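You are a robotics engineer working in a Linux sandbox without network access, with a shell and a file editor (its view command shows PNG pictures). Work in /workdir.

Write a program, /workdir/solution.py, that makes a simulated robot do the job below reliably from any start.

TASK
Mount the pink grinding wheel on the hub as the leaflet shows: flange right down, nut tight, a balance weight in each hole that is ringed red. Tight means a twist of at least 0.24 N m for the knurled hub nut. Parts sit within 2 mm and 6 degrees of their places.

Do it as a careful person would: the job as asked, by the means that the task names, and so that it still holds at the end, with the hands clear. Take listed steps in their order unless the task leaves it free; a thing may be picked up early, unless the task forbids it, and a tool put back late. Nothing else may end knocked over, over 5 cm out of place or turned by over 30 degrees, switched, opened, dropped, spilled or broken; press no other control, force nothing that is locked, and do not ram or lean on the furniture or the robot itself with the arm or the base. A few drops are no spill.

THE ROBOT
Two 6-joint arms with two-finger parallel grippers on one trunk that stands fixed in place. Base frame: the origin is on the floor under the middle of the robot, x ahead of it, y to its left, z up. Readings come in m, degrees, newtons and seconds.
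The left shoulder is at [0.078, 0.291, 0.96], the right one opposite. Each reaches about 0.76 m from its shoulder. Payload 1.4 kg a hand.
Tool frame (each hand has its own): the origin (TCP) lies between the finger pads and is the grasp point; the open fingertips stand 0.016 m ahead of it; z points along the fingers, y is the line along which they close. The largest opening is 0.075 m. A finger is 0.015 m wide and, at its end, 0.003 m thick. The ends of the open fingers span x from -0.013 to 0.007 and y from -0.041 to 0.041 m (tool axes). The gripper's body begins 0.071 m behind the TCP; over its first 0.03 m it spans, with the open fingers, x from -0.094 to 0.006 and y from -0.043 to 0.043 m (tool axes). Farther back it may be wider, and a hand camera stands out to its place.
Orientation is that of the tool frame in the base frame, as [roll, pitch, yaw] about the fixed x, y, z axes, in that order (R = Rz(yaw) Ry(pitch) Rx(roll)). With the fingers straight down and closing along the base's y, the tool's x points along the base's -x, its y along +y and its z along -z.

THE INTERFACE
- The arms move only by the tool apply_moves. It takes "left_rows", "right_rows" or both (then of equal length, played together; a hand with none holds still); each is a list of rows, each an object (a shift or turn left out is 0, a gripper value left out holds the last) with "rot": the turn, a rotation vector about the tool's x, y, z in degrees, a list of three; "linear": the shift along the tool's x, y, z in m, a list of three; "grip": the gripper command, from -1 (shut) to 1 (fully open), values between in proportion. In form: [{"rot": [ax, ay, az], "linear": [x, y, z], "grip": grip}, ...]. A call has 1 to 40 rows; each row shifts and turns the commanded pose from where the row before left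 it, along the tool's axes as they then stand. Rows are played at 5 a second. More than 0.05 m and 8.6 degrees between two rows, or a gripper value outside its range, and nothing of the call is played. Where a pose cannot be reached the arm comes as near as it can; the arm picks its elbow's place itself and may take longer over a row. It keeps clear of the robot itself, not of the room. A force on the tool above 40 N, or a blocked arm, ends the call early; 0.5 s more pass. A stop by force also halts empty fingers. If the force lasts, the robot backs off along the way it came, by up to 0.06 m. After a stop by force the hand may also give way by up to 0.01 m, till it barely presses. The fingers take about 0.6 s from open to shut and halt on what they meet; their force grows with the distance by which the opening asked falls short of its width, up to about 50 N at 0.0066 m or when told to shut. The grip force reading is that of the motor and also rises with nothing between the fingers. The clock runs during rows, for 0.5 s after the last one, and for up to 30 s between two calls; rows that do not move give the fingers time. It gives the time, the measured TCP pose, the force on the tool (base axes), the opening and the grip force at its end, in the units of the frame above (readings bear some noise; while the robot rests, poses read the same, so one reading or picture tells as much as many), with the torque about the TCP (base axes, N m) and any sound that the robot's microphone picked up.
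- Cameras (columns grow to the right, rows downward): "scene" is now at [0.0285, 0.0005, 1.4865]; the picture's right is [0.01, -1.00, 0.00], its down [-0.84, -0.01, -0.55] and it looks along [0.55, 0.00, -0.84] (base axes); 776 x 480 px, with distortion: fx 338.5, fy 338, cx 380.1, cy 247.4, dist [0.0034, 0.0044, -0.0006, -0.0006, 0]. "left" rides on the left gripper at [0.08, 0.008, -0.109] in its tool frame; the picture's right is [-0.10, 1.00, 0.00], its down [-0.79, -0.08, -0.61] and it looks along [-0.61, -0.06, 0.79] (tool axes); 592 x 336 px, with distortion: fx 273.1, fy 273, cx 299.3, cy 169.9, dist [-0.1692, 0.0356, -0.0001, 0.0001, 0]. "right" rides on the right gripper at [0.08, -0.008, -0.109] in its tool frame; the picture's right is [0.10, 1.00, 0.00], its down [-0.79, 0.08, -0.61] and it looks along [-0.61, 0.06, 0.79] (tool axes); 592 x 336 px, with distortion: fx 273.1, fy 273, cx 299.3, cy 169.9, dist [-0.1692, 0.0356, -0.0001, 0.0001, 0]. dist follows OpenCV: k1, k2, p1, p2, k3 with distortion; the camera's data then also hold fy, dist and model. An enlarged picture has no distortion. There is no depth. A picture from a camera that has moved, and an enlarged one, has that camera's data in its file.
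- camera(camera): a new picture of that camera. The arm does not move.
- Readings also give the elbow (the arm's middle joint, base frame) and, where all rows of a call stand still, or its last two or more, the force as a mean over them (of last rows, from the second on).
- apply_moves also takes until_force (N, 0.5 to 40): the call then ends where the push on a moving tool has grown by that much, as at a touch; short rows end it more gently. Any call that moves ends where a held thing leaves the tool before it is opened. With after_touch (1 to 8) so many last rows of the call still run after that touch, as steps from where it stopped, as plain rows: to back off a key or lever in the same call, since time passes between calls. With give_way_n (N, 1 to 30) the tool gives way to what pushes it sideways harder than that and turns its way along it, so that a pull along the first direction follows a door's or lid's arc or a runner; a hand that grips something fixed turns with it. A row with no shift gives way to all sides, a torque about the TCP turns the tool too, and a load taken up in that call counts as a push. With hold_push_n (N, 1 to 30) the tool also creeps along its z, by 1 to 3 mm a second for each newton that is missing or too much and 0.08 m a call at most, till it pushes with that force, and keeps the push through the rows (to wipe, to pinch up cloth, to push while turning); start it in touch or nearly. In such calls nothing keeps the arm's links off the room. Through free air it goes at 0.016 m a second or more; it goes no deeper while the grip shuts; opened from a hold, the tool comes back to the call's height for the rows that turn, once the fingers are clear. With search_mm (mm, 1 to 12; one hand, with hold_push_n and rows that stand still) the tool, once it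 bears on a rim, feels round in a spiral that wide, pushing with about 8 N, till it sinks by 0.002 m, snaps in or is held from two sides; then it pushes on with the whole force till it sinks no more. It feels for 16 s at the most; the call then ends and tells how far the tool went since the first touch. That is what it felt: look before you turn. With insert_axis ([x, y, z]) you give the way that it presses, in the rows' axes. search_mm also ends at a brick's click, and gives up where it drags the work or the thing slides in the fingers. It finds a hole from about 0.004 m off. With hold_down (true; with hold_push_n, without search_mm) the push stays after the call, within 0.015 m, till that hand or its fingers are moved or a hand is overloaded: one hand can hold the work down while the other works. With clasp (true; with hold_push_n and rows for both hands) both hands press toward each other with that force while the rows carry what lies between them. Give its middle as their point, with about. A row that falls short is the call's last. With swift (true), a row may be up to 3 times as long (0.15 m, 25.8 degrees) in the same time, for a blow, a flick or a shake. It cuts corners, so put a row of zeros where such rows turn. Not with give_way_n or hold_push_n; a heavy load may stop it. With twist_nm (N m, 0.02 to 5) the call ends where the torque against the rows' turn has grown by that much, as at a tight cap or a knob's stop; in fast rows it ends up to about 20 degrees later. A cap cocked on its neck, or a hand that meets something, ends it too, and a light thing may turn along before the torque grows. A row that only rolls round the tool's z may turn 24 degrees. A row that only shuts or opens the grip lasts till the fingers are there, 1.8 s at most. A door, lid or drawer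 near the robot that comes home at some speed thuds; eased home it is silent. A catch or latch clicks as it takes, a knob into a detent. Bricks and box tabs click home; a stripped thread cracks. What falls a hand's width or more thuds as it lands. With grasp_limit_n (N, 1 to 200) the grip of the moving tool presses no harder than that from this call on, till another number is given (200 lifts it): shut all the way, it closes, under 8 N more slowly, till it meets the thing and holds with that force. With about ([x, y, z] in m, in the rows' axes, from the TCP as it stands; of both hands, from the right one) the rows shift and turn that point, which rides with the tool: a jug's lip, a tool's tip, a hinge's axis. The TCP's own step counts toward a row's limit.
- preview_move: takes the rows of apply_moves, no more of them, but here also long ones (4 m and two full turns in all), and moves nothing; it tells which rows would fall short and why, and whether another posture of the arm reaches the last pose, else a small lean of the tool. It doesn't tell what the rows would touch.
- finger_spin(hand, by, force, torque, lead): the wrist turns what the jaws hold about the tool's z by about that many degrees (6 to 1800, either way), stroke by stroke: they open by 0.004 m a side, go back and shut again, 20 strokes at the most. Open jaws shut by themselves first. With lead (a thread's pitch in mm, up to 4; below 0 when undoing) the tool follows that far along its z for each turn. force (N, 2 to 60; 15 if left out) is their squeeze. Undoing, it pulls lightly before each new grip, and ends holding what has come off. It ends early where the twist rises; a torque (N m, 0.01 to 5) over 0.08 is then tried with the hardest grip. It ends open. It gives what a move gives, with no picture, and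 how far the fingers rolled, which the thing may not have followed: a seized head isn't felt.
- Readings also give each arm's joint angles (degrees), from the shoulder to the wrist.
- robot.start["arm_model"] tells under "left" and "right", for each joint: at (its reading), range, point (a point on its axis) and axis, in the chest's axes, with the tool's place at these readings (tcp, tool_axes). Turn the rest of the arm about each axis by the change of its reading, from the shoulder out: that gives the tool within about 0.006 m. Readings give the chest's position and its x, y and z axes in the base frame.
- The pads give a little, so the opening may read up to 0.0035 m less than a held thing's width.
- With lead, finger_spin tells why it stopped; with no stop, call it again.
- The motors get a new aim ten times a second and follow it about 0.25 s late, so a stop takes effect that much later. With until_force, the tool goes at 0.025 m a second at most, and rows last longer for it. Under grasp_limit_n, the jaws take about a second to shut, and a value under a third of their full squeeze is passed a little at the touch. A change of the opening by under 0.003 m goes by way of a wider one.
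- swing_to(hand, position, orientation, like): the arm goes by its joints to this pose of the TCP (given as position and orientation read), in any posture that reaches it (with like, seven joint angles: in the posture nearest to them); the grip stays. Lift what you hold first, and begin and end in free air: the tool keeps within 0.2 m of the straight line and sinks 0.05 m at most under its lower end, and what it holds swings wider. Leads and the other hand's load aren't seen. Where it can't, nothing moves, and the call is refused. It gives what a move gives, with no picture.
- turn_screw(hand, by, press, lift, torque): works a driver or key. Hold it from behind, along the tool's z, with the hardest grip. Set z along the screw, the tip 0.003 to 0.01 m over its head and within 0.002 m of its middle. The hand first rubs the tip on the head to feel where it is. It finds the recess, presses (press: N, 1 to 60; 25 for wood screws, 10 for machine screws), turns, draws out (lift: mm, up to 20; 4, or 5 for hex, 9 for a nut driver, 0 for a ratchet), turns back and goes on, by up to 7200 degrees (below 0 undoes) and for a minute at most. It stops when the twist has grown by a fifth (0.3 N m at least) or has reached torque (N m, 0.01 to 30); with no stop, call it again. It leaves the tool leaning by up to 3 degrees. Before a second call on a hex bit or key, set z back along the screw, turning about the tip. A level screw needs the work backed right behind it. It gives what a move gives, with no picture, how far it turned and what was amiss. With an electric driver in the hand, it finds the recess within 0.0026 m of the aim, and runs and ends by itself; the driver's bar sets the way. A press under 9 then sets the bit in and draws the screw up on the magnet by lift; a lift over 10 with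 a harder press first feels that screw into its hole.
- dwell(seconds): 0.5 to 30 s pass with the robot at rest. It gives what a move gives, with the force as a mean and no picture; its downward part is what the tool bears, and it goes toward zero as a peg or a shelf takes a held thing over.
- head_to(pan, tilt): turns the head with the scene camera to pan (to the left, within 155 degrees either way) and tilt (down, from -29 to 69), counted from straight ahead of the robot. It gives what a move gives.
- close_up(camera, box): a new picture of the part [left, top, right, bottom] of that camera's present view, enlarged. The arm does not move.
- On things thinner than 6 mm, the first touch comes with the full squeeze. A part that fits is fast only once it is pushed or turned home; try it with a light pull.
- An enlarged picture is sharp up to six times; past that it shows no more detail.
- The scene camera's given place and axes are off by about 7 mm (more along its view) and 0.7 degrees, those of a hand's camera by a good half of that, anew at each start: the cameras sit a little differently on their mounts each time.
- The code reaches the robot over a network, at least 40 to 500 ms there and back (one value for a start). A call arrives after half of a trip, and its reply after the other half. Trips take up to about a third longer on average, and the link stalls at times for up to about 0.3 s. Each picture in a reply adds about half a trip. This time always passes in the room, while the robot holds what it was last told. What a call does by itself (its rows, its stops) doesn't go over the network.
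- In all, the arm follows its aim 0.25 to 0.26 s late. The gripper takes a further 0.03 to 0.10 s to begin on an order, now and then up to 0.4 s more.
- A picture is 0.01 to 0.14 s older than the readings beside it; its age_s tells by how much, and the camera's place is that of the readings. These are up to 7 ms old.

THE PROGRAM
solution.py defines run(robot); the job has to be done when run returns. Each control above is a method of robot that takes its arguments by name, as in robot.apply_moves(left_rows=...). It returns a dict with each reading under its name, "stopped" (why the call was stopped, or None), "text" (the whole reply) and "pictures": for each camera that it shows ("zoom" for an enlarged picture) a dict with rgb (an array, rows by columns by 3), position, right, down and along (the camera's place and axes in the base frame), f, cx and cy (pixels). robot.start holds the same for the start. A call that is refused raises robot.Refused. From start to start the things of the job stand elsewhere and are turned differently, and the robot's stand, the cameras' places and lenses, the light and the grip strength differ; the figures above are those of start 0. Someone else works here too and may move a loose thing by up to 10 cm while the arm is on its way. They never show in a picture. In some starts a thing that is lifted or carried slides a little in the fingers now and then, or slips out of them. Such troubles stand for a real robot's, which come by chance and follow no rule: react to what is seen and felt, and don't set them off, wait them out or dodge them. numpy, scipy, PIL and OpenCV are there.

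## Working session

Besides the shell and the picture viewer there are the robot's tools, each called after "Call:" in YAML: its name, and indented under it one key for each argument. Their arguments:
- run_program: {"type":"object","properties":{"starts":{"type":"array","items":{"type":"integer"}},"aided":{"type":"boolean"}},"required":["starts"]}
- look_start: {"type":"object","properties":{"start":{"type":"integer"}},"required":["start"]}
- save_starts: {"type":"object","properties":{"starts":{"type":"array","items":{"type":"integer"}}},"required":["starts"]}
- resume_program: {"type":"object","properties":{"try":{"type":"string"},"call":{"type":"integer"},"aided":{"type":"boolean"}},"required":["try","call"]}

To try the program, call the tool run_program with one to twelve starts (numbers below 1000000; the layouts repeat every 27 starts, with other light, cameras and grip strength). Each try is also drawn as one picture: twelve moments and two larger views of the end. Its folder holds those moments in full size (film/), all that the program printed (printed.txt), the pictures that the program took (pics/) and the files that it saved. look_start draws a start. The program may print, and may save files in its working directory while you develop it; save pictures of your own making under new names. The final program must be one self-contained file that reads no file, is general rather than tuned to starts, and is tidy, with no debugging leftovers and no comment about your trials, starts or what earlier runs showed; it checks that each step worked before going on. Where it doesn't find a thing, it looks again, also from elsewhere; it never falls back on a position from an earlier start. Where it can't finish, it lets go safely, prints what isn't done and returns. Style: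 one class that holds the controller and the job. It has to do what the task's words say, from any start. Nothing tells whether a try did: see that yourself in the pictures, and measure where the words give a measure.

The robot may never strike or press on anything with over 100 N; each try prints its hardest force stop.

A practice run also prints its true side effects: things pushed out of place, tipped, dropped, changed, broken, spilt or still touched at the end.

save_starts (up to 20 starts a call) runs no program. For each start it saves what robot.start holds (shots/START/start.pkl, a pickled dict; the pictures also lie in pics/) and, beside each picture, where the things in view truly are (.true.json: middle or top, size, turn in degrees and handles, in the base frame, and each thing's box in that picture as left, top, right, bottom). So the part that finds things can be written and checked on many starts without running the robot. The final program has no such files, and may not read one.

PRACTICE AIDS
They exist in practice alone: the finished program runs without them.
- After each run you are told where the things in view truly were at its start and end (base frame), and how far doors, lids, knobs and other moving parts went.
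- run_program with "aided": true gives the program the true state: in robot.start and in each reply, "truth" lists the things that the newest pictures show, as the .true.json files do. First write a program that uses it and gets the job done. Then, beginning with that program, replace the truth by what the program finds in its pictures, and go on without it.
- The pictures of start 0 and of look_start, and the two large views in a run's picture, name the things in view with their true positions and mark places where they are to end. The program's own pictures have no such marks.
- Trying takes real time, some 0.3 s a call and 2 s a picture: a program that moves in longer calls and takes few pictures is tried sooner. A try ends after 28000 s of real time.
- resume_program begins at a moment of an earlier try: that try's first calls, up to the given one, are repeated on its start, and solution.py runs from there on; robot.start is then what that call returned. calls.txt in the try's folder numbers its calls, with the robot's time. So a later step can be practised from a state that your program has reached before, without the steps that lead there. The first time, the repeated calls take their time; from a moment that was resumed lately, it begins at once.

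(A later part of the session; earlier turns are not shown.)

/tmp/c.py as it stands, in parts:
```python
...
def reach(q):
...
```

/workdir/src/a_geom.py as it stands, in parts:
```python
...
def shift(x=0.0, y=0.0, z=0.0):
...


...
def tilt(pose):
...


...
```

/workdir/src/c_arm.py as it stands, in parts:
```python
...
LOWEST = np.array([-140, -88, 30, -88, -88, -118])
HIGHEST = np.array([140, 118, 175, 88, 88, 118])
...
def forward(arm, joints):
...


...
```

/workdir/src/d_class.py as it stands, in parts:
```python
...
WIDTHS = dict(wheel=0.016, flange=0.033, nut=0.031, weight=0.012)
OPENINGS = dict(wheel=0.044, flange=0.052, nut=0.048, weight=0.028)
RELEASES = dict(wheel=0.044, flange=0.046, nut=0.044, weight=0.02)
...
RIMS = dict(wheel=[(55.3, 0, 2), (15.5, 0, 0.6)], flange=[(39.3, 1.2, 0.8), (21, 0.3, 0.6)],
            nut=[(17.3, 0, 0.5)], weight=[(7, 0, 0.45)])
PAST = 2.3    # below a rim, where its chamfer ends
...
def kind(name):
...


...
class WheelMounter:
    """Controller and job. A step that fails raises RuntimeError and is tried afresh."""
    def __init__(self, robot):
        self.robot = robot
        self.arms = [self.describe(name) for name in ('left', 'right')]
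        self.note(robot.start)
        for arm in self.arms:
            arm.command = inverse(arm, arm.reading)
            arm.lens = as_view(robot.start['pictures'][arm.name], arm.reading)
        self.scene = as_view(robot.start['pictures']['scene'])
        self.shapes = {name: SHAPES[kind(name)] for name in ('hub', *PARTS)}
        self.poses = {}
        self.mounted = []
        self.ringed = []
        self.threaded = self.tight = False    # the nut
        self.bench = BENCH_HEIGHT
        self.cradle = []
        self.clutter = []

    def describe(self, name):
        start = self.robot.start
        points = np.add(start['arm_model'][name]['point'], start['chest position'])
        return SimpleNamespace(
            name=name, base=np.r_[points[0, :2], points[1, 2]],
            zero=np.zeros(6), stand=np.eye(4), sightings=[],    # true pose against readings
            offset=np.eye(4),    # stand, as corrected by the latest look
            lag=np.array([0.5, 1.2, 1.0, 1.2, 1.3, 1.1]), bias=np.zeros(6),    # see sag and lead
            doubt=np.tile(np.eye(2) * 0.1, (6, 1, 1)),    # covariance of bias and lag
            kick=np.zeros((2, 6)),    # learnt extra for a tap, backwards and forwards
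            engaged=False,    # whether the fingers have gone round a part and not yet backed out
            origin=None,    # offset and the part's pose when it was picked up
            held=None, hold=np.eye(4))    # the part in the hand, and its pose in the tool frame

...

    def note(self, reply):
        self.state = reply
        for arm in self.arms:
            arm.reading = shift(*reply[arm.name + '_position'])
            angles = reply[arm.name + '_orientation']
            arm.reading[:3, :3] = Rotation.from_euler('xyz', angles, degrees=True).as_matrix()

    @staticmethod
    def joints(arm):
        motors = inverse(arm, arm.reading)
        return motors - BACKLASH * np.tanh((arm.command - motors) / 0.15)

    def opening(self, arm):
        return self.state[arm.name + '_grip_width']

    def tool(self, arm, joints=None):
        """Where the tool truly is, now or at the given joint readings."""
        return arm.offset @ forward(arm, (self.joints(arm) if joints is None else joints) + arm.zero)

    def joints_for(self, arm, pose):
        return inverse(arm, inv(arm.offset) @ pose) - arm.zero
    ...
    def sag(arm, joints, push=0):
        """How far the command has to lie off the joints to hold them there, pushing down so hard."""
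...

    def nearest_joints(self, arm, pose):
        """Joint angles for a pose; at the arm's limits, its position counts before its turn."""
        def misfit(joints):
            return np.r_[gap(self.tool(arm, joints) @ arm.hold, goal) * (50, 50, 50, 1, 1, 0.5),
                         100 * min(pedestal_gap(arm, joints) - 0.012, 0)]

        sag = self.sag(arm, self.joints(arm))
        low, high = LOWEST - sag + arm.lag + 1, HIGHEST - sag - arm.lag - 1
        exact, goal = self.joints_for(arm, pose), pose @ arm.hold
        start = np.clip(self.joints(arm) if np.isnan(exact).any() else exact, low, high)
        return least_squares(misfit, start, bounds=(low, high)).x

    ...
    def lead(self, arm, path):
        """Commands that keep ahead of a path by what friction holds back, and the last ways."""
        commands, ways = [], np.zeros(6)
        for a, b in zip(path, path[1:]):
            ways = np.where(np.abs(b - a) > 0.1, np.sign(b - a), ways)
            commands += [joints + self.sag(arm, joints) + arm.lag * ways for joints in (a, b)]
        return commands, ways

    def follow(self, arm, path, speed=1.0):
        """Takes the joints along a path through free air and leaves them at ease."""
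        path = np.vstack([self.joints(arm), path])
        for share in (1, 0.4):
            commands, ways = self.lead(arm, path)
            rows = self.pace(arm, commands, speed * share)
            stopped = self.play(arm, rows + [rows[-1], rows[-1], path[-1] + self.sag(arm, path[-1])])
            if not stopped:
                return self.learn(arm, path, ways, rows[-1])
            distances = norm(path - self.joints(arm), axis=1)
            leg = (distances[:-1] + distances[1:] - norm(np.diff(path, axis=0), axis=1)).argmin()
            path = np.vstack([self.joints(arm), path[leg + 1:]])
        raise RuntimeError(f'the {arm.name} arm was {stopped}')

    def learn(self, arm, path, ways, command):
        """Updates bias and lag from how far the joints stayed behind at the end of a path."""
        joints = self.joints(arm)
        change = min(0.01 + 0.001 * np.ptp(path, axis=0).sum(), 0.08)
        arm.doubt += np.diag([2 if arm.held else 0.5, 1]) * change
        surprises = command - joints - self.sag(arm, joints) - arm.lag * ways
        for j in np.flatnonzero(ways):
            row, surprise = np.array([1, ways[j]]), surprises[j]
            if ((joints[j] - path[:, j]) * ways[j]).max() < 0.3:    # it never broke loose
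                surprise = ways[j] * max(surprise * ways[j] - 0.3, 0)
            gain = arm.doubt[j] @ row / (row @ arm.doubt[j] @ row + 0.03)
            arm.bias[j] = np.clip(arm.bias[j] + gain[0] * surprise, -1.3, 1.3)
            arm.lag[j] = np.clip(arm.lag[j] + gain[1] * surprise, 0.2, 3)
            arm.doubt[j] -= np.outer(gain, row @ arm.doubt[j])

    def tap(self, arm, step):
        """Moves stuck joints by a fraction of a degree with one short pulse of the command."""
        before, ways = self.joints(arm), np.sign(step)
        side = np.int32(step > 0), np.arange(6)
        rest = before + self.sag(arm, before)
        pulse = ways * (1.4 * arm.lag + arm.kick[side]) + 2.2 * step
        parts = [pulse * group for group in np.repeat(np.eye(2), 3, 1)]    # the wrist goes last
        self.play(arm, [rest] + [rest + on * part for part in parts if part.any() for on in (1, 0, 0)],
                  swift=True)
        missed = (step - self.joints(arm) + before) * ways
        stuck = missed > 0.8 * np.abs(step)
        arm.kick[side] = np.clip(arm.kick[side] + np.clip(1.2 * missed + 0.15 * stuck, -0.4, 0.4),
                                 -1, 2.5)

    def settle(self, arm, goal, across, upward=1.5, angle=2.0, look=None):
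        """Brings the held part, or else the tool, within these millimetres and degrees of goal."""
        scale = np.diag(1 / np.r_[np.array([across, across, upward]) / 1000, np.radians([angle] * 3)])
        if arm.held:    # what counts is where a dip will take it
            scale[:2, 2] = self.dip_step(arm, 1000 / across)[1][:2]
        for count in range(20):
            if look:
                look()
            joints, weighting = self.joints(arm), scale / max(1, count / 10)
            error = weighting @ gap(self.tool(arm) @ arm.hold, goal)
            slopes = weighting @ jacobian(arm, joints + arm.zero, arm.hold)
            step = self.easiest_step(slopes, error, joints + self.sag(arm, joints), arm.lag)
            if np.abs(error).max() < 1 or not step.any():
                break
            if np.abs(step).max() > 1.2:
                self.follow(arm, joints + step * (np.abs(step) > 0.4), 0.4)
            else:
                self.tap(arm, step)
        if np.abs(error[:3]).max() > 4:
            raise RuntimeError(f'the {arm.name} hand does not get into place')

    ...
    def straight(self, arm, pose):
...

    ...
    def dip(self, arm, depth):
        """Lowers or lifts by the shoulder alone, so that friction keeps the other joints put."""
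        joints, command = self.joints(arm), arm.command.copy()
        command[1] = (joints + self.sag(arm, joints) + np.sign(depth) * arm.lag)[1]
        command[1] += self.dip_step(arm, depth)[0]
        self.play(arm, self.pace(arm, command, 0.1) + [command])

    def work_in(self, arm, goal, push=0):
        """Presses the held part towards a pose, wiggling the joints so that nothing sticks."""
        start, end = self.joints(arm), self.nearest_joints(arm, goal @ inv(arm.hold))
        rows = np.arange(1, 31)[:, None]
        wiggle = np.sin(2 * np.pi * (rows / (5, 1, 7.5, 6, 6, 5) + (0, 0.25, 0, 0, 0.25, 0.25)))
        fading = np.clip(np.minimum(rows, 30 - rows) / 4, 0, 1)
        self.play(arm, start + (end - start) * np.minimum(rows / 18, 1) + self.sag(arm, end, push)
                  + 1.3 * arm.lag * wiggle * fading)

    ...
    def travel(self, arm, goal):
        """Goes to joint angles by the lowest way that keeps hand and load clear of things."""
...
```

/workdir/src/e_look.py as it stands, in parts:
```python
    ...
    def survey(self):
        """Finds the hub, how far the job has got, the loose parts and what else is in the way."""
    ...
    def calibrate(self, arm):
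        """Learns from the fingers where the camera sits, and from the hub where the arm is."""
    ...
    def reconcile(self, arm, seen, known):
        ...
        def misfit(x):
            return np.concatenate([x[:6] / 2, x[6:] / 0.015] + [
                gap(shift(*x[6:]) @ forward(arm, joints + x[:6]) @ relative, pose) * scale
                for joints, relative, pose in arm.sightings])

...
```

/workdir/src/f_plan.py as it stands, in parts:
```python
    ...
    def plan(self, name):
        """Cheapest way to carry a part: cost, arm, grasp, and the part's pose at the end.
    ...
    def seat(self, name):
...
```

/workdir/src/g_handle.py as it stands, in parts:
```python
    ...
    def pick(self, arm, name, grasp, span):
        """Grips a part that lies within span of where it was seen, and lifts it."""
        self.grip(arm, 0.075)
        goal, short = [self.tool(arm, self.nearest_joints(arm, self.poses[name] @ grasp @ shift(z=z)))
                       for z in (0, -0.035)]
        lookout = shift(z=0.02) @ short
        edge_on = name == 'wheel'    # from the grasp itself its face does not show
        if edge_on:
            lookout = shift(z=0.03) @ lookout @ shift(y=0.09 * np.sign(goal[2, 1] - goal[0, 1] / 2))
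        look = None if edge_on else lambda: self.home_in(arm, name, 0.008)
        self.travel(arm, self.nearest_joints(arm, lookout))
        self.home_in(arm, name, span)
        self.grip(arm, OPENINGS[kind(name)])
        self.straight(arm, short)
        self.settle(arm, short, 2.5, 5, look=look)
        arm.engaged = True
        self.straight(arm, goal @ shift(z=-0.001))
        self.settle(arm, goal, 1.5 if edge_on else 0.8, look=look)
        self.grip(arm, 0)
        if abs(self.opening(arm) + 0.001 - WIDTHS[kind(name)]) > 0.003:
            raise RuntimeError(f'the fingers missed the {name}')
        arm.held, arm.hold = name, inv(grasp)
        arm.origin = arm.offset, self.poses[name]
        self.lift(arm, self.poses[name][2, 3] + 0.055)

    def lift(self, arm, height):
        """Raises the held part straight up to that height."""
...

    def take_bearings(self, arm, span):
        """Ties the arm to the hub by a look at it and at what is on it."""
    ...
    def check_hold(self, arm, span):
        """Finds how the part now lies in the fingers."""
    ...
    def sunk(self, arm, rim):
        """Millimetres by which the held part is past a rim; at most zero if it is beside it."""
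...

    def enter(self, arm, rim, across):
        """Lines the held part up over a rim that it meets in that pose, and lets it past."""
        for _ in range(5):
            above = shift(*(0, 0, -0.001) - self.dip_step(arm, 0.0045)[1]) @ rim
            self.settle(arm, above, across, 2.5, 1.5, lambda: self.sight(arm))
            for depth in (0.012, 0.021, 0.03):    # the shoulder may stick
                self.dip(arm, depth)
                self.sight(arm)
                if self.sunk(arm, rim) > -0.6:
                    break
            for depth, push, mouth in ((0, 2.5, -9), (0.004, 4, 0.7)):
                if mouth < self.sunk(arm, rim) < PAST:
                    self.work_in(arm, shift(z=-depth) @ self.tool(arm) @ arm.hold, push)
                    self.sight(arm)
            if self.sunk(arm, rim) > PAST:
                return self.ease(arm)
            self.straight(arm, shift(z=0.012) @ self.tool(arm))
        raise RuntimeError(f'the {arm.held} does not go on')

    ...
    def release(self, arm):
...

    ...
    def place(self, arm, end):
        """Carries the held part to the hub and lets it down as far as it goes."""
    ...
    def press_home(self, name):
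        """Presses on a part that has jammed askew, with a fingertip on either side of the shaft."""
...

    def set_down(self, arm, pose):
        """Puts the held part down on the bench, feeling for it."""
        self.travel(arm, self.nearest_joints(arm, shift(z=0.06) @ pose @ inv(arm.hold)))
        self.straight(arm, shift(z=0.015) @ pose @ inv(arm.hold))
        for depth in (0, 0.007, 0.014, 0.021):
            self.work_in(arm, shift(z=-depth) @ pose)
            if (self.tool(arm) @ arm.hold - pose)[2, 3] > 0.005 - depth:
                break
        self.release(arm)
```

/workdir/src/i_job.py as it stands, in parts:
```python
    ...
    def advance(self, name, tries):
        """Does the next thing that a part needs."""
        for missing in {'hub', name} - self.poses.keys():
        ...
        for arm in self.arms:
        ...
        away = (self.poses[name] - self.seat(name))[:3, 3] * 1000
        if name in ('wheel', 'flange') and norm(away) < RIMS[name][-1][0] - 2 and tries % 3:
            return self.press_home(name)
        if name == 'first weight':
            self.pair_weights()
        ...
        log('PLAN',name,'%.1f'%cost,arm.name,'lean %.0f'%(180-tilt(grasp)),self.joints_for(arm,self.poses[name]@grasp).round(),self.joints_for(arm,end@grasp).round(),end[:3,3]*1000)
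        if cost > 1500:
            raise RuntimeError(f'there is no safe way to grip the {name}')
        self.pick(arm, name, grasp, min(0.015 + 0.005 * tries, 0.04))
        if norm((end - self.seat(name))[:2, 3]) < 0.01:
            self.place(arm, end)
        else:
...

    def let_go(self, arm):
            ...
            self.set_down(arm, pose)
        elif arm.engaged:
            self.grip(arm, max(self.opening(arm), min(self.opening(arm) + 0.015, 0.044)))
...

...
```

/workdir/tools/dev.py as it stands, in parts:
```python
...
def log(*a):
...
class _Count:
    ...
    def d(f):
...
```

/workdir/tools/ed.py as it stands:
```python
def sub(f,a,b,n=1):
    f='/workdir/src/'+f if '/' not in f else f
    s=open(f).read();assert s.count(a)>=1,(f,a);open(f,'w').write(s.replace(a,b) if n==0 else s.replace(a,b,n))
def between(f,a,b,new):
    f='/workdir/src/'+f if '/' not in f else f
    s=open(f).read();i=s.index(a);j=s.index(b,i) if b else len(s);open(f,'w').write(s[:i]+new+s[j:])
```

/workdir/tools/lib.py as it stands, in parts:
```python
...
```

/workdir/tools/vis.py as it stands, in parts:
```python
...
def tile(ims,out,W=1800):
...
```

View /tmp/v.png

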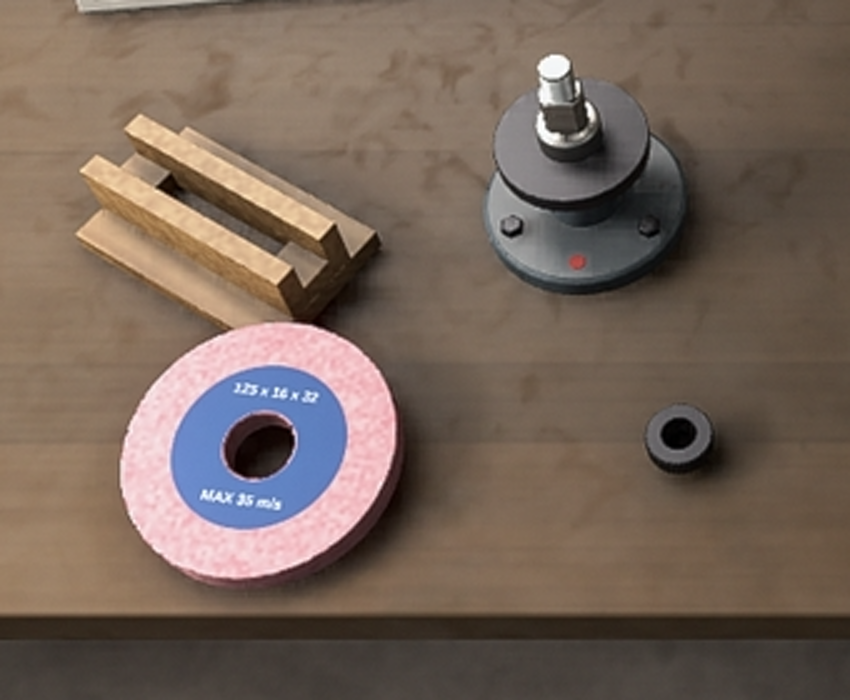

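```bash
cd /workdir && cat tools/plan_test.py | head -40; grep -h "PLAN" runs/0{42,50}_*/log.txt | awk '{for(i=4;i<=6;i++) if($i+0>15 && $i ~ /\./) {print $4,$5,$6,$7; break}}' | sort | head -30; grep -n "lag" src/*.py | grep -v "^src/d_class" 
```

```text
exec(open('/workdir/tools/lib.py').read())
sys.path.insert(0,'/workdir/tools');from lay import layout
def make(s):
    L=layout(s);m=WheelMounter(SimpleNamespace(start=pickle.load(open(f'/workdir/shots/{s}/start.pkl','rb'))));m.bench=.74
    at=lambda c:shift(c[0],c[1],.74)
    m.poses={'hub':at(L['hub'])@turn('z',L['block_yaw']-90),'wheel':shift(*L['wheel'])@turn('z',L['wheel_yaw']+90)@turn('y',90),'flange':at(L['flange'])@turn('z',L['flange_yaw']-90),'nut':at(L['nut'])}
    for n,w in zip(PARTS[3:],L['weights']): m.poses[n]=at(w)
    m.clutter=[(x,y,.028,.784) for x,y,_ in carry(m.poses['wheel'],[(0,y,0) for y in(-.05,-.017,.017,.05)])]+[(L['block'][0],L['block'][1]+d,.026,.762) for d in(-.025,0,.025)]
    x0=max(L['hub'][0]+.13,L['flange'][0]+.08,L['wheel'][0]+.1)
    m.clutter+=[(x0+.025+h/3,L['hub'][1]+y,.03,.78+h) for y in np.arange(-.2,.3,.04) for h in(0,.08,.16,.24)]
    m.ringed=[FLANGE_HOLES[3],FLANGE_HOLES[6]]
    return m
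if __name__=='__main__':
  for s in range(27):
    try: m=make(s)
    except KeyError as e: print(s,'missing',e);continue
    out=[]
    for n in PARTS:
        if n not in m.poses: continue
        if n==PARTS[3]: m.pair_weights()
        c,a,G,E=m.plan(n)
        q1,q2=m.joints_for(a,m.poses[n]@G),m.joints_for(a,E@G)
        out.append('%s %s c%-5.3g m%3d/%3d '%(kind(n)[:2],a.name[0],c,margin(q1),margin(q2))+(str(q2[3:].astype(int)) if n=='wheel' else 'l%d'%(180-tilt(G)))+(' STOP%s'%E[:2,3] if E[2,3]<.75 else ''))
        m.poses[n]=m.seat(n)
    print(s,' | '.join(out),flush=True)
flange 15.3 right lean
flange 19.0 right lean
flange 40.7 right lean
flange 93.1 right lean
second weight 29.9 right
second weight 30.8 right
second weight 31.2 right
second weight 31.6 right
second weight 31.6 right
second weight 32.1 right
second weight 32.4 right
second weight 584.9 left
wheel 28.5 left lean
wheel 718.1 right lean
wheel 722.5 left lean
wheel 723.2 right lean
wheel 724.8 left lean
```

```bash
cd /workdir && cat > tools/approach.py <<'EOF'
import sys;sys.path.insert(0,'/workdir/tools')
from lib import *
import re
A=SimpleNamespace(base=np.array([.06,.3,.96]));E={}
for f in sum([glob.glob(f'/workdir/runs/{r}_*/log.txt') for r in sys.argv[1:]],[]):
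    st=0
    for l in open(f):
        if 'PICK' in l: st=1;k=l.split("'")[3].split()[-1]
        elif st==1 and 'settle' in l: st=2
        elif st==2 and 'follow' in l:
            q,e=[np.array(x.split(),float) for x in re.findall(r'\[(.*?)\]',l)[1:3]]
            E.setdefault(k,[]).append((inv(forward(A,q))@forward(A,q+e))[:3,3]*1000);st=0
        elif 'PROBLEM' in l: st=0
for k,e in E.items():
    e=np.array(e);print(k,len(e),'sd',e.std(0),'top |y|',np.sort(abs(e[:,1]))[-6:].round(1),'top z',np.sort(e[:,2])[-4:].round(1))
EOF
python3 tools/approach.py 036 038 039 042 050
```

```text
wheel 59 sd [4.57 3.82 2.04] top |y| [ 5.5  5.7  5.7  5.8  6.3 19.4] top z [2.  2.3 3.  3.1]
flange 71 sd [4.15 3.63 3.77] top |y| [ 6.8  7.2  7.6  8.5  9.6 14.1] top z [0.6 0.8 0.9 0.9]
nut 39 sd [2.67 1.81 1.87] top |y| [3.  3.1 3.1 3.4 3.9 5. ] top z [0.2 0.4 1.  1.9]
weight 96 sd [3.39 1.89 1.34] top |y| [3.2 3.3 3.4 4.3 4.8 7.8] top z [1.1 1.3 1.5 3.1]
```

```bash
cd /workdir && cp -r src backup/src_050 && python3 tools/plan_test.py > /tmp/plan_before.txt; python3 - <<'EOF'
exec(open('tools/ed.py').read())
D='src/d_class.py'
sub(D,"flange=0.052, nut=0.048, weight=0.028","flange=0.06, nut=0.048, weight=0.034")
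sub(D,"""            lag=np.array([0.5, 1.2, 1.0, 1.2, 1.3, 1.1]), bias=np.zeros(6),    # see sag and lead
            doubt=np.tile(np.eye(2) * 0.1, (6, 1, 1)),    # covariance of bias and lag
""","""            bias=np.zeros(6), friction=np.array([0.45, 1.3, 0.9, 1.4, 1.2, 1.05]),    # in degrees
            doubt=np.tile(np.eye(2) * 0.1, (6, 1, 1)),    # covariance of bias and friction
""")
sub(D,"""    def nearest_joints(self""",'''    @staticmethod
    def lag(arm, joints):
        """How far friction keeps moving joints behind; the shoulder's grows with the reach."""
        return arm.friction * (1, max(50 + joints[1], 40) / 80, 1, 1, 1, 1)

    def nearest_joints(self''')
sub(D,"""        sag = self.sag(arm, self.joints(arm))
        low, high = LOWEST - sag + arm.lag + 1, HIGHEST - sag - arm.lag - 1
""","""        sag, spare = self.sag(arm, self.joints(arm)), arm.friction + 1
        low, high = LOWEST - sag + spare, HIGHEST - sag - spare
""")
sub(D,"commands += [joints + self.sag(arm, joints) + arm.lag * ways for joints in (a, b)]","commands += [at + self.sag(arm, at) + self.lag(arm, at) * ways for at in (a, b)]")
sub(D,"""            if not stopped:
                return self.learn(""","""            # A loaded arm that has come to rest far from its command may count as blocked.
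            if not stopped or np.abs(path[-1] - self.joints(arm)).max() < 3:
                return self.learn(""")
between(D,"    def learn(","    def tap(",'''    def learn(self, arm, path, ways, command):
        """Updates bias and friction from how far the joints stayed behind at the end of a path."""
        joints = self.joints(arm)
        lag = self.lag(arm, joints) * ways
        change = min(0.01 + 0.001 * np.ptp(path, axis=0).sum(), 0.08)
        arm.doubt += np.diag([1 if arm.held else 0.2, 0.1]) * change
        surprises = np.clip(command - joints - self.sag(arm, joints) - lag, -1, 1)
        for j in np.flatnonzero(ways):
            row, surprise = np.array([1, lag[j] / arm.friction[j]]), surprises[j]
            if ((joints[j] - path[:, j]) * ways[j]).max() < 0.3:    # it never broke loose
                surprise = ways[j] * max(surprise * ways[j] - 0.3, 0)
            gain = arm.doubt[j] @ row / (row @ arm.doubt[j] @ row + 0.2)
            arm.bias[j] = np.clip(arm.bias[j] + gain[0] * surprise, -2, 2)
            arm.friction[j] = np.clip(arm.friction[j] + gain[1] * surprise, 0.2, 2.5)
            arm.doubt[j] -= np.outer(gain, row @ arm.doubt[j])

''')
sub(D,"1.4 * arm.lag + arm.kick","1.4 * self.lag(arm, before) + arm.kick")
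sub(D,"joints + self.sag(arm, joints), arm.lag)","joints + self.sag(arm, joints), arm.friction)")
sub(D,"np.sign(depth) * arm.lag)[1]","np.sign(depth) * self.lag(arm, joints))[1]")
sub(D,"+ 1.3 * arm.lag * wiggle","+ 1.3 * self.lag(arm, end) * wiggle")
sub('src/e_look.py',"[x[:6] / 2, x[6:] / 0.015]","[x[:3] / 0.4, x[3:6] / 3, x[6:] / 0.012]")
EOF
grep -n "arm.lag" src/*.py; python3 tools/plan_test.py > /tmp/plan_after.txt; diff /tmp/plan_before.txt /tmp/plan_after.txt | grep '^[<>]' | cut -d'|' -f2,4,5 | head -0; paste -d'\n' /tmp/plan_before.txt /tmp/plan_after.txt | python3 -c "
import sys,re
L=sys.stdin.read().strip().split('\n')
for a,b in zip(L[::2],L[1::2]): print(a.split()[0],re.findall(r' c([\d.e+]+)',a),re.findall(r' c([\d.e+]+)',b))" | tr -d "',"
```

```text
0 [3.09 12.4 2.14 1.9 9.23] [3.09 12.4 2.14 1.9 9.27]
1 [1.56 12.6 2.02 11.1 2.2] [1.56 12.6 2.02 11.1 2.2]
2 [1.93 23.6 2.06 2.78 9.41] [1.93 23.6 2.06 2.95 9.41]
3 [7.94 0.768 2.08 4.14 2.45] [7.94 0.768 2.08 4.14 2.45]
4 [5.34 2.02 2.02 9.04 1.99] [5.34 2.02 2.02 9.04 1.99]
5 [3.46 1.97 2.3 1.9 9.08] [3.46 1.97 2.3 1.9 9.08]
6 [3.03 1.65 2.02 1.92 9.1] [3.03 1.65 2.02 1.92 9.1]
7 [2.63 1.84 2.08 1.94 10.4] [2.63 1.84 2.08 1.94 10.4]
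8 [2.05 14 2.07 1.87 8.79] [2.05 15 2.07 1.87 8.79]
9 [1.83 11.7 2.03 1.9 9.17] [1.83 11.7 2.03 1.9 9.17]
10 [1.81 9.55 2.02 2.71 8.35] [1.81 9.55 2.02 2.81 8.35]
11 [8.07 1.64 2.01 3.03 2.01] [8.07 1.64 2.01 3.03 2.01]
12 [9.4 2.06 2.02 1.9 9.37] [9.4 2.06 2.02 1.9 9.35]
13 [7.94 1.73 2.01 3.03 2.01] [7.94 1.73 2.01 3.03 2.01]
14 [3.75 2 2.07 1.86 8.86] [3.75 2.1 2.07 1.86 8.86]
15 [11.1 1.51 2.17 3.03 2.03] [11.1 1.51 2.17 3.03 2.05]
16 [2.76 2.02 2.04 1.9 9.25] [2.76 2.02 2.04 1.92 9.25]
17 [10.3 14.4 2.06 5.64 2.09] [10.3 14.5 2.06 5.64 2.1]
18 [3.15 1.55 2.04 1.91 9.11] [3.15 1.55 2.04 1.91 9.11]
19 [8.86 1.46 2.03 3.03 2.17] [8.86 1.46 2.03 3.03 2.17]
20 [2.77 11 2.02 1.94 9.3] [2.77 11 2.02 1.94 9.3]
21 [1.88 12.9 2.01 916 10.5] [1.88 13 2.01 610 6.43]
22 [5.24 1.5 2.01 2.04 5.67] [5.24 1.5 2.01 2.04 5.67]
23 [8.12 2.6 2.03 3.01 2.02] [8.12 2.6 2.03 3.01 2.02]
24 [1.41 13.1 2.06 2.42 9.44] [1.41 13.1 2.06 2.42 9.44]
25 [1.91 1.62 2.03 1.9 9.28] [1.91 1.62 2.03 1.9 9.3]
26 [1.95 6.3 2.06 9.43 2.42] [1.95 6.3 2.06 2.42 9.43]
```

```bash
cd /workdir && python3 - <<'EOF'
exec(open('tools/ed.py').read())
G='src/g_handle.py';J='src/i_job.py';D='src/d_class.py'
sub(G,'''"""Grips a part that lies within span of where it was seen, and lifts it."""''','''"""Grips a part that lies within span of where it was seen."""''')
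sub(G,"""        arm.origin = arm.offset, self.poses[name]
        self.lift(arm, self.poses[name][2, 3] + 0.055)
""","""        arm.origin = arm.offset, self.tool(arm) @ arm.hold
""")
sub(G,"""    def enter(self""",'''    def on_hub(self, arm):
        top = shift(z=RIMS[kind(arm.held)][0][0] / 1000)
        return self.sunk(arm, top @ self.seat(arm.held)) > PAST

    def enter(self''')
between(G,"    def set_down(",None,'''    def set_down(self, arm, pose):
        """Puts the held part down on the bench or in its cradle, feeling for it."""
        self.travel(arm, self.nearest_joints(arm, shift(z=0.06) @ pose @ inv(arm.hold)))
        if arm.held == 'wheel':    # it has to find the slot
            self.settle(arm, shift(z=0.04) @ pose, 1, 3)
            self.dip(arm, 0.015)
        self.straight(arm, shift(z=0.015) @ pose @ inv(arm.hold))
        for depth in (0, 0.007, 0.014, 0.021):
            self.work_in(arm, shift(z=-depth) @ pose)
            height = (self.tool(arm) @ arm.hold - pose)[2, 3]
            if height > 0.005 - depth:
                break
        if height > 0.02:
            raise RuntimeError(f'something is under the {arm.held}')
        self.release(arm)

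    def deliver(self, arm, end):
        """Lifts the held part and takes it to the hub, or to a stopover on the bench."""
        self.lift(arm, self.poses[arm.held][2, 3] + 0.055)
        if norm((end - self.seat(arm.held))[:2, 3]) < 0.01:
            self.place(arm, end)
        else:
            self.set_down(arm, end)
''')
sub(J,"""        if name in ('wheel', 'flange') and norm(away) < RIMS[name][-1][0] - 2 and tries % 3:
            return self.press_home(name)
""","""        if name in ('wheel', 'flange') and norm(away) < RIMS[name][-1][0] - 2:
            self.jams[name] += 1
            if self.jams[name] % 3:    # every third time it is taken off and put on anew
                return self.press_home(name)
""")
between(J,"        if norm((end - self.seat(name))[:2, 3]) < 0.01:","        elif arm.engaged:",'''        try:
            self.deliver(arm, end)
        except RuntimeError:
            if not arm.held or self.on_hub(arm):
                raise
            self.deliver(arm, end)    # a second go is safer than putting it back

    def let_go(self, arm):
        """Frees a hand after a failed step; its load stays on the hub or goes back where it was."""
        if arm.held and self.on_hub(arm):
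            self.release(arm)
        elif arm.held:
            arm.offset, pose = arm.origin
            self.set_down(arm, pose)
''')
sub(J,"cost > 1500","cost > 300")
sub(D,"""        self.threaded = self.tight = False    # the nut
""","""        self.threaded = self.tight = False    # the nut
        self.jams = dict(wheel=0, flange=0)
""")
EOF
cat src/i_job.py | sed -n 1,50p; cat > /tmp/e.py <<'EOF'
def run(robot):
    m=WheelMounter(robot);m.survey()
    for a in m.arms: m.calibrate(a)
    for k in range(2):
        c,arm,g,e=m.plan('wheel');log('PLAN wheel %.1f'%c,arm.name,'lean 90')
        try:
            m.pick(arm,'wheel',g,.02);m.lift(arm,m.poses['wheel'][2,3]+.055)
            e=shift(*(m.seat('wheel')-e)[:3,3])@e;arm.offset=arm.stand
            m.travel(arm,m.nearest_joints(arm,shift(z=.11)@e@inv(arm.hold)));m.straight(arm,shift(z=.07)@e@inv(arm.hold))
            m.take_bearings(arm,.015);m.check_hold(arm,.015)
        except RuntimeError as p: log('PROBLEM',p)
        for i in range(3):
            try: m.let_go(arm);break
            except RuntimeError as p: log('PROBLEM',p)
        m.survey()
        if tilt(m.poses['wheel'])<45: print('FLAT');break
EOF
tools/build.sh dev /tmp/e.py
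```

```text
    # ------------------------------------------------------------ the job

    def advance(self, name, tries):
        """Does the next thing that a part needs."""
        for missing in {'hub', name} - self.poses.keys():
            raise RuntimeError(f'the {missing} is nowhere to be seen')
        for arm in self.arms:
            if not arm.sightings:
                self.calibrate(arm)
        if name == 'nut' and self.threaded:
            return self.screw()
        away = (self.poses[name] - self.seat(name))[:3, 3] * 1000
        if name in ('wheel', 'flange') and norm(away) < RIMS[name][-1][0] - 2:
            self.jams[name] += 1
            if self.jams[name] % 3:    # every third time it is taken off and put on anew
                return self.press_home(name)
        if name == 'first weight':
            self.pair_weights()
        cost, arm, grasp, end = self.plan(name)
        log('PLAN',name,'%.1f'%cost,arm.name,'lean %.0f'%(180-tilt(grasp)),self.joints_for(arm,self.poses[name]@grasp).round(),self.joints_for(arm,end@grasp).round(),end[:3,3]*1000)
        if cost > 300:
            raise RuntimeError(f'there is no safe way to grip the {name}')
        self.pick(arm, name, grasp, min(0.015 + 0.005 * tries, 0.04))
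        try:
            self.deliver(arm, end)
        except RuntimeError:
            if not arm.held or self.on_hub(arm):
                raise
            self.deliver(arm, end)    # a second go is safer than putting it back

    def let_go(self, arm):
        """Frees a hand after a failed step; its load stays on the hub or goes back where it was."""
        if arm.held and self.on_hub(arm):
            self.release(arm)
        elif arm.held:
            arm.offset, pose = arm.origin
            self.set_down(arm, pose)
        elif arm.engaged:
            self.grip(arm, max(self.opening(arm), min(self.opening(arm) + 0.015, 0.044)))
            self.back_out(arm)

    def work(self):
        tries = dict.fromkeys(PARTS, 0)
        while max(tries.values()) <= MOST_TRIES:
            name = PARTS[len(self.mounted)]
            tries[name] += 1
            try:
                for arm in self.arms:
                    self.let_go(arm)
```

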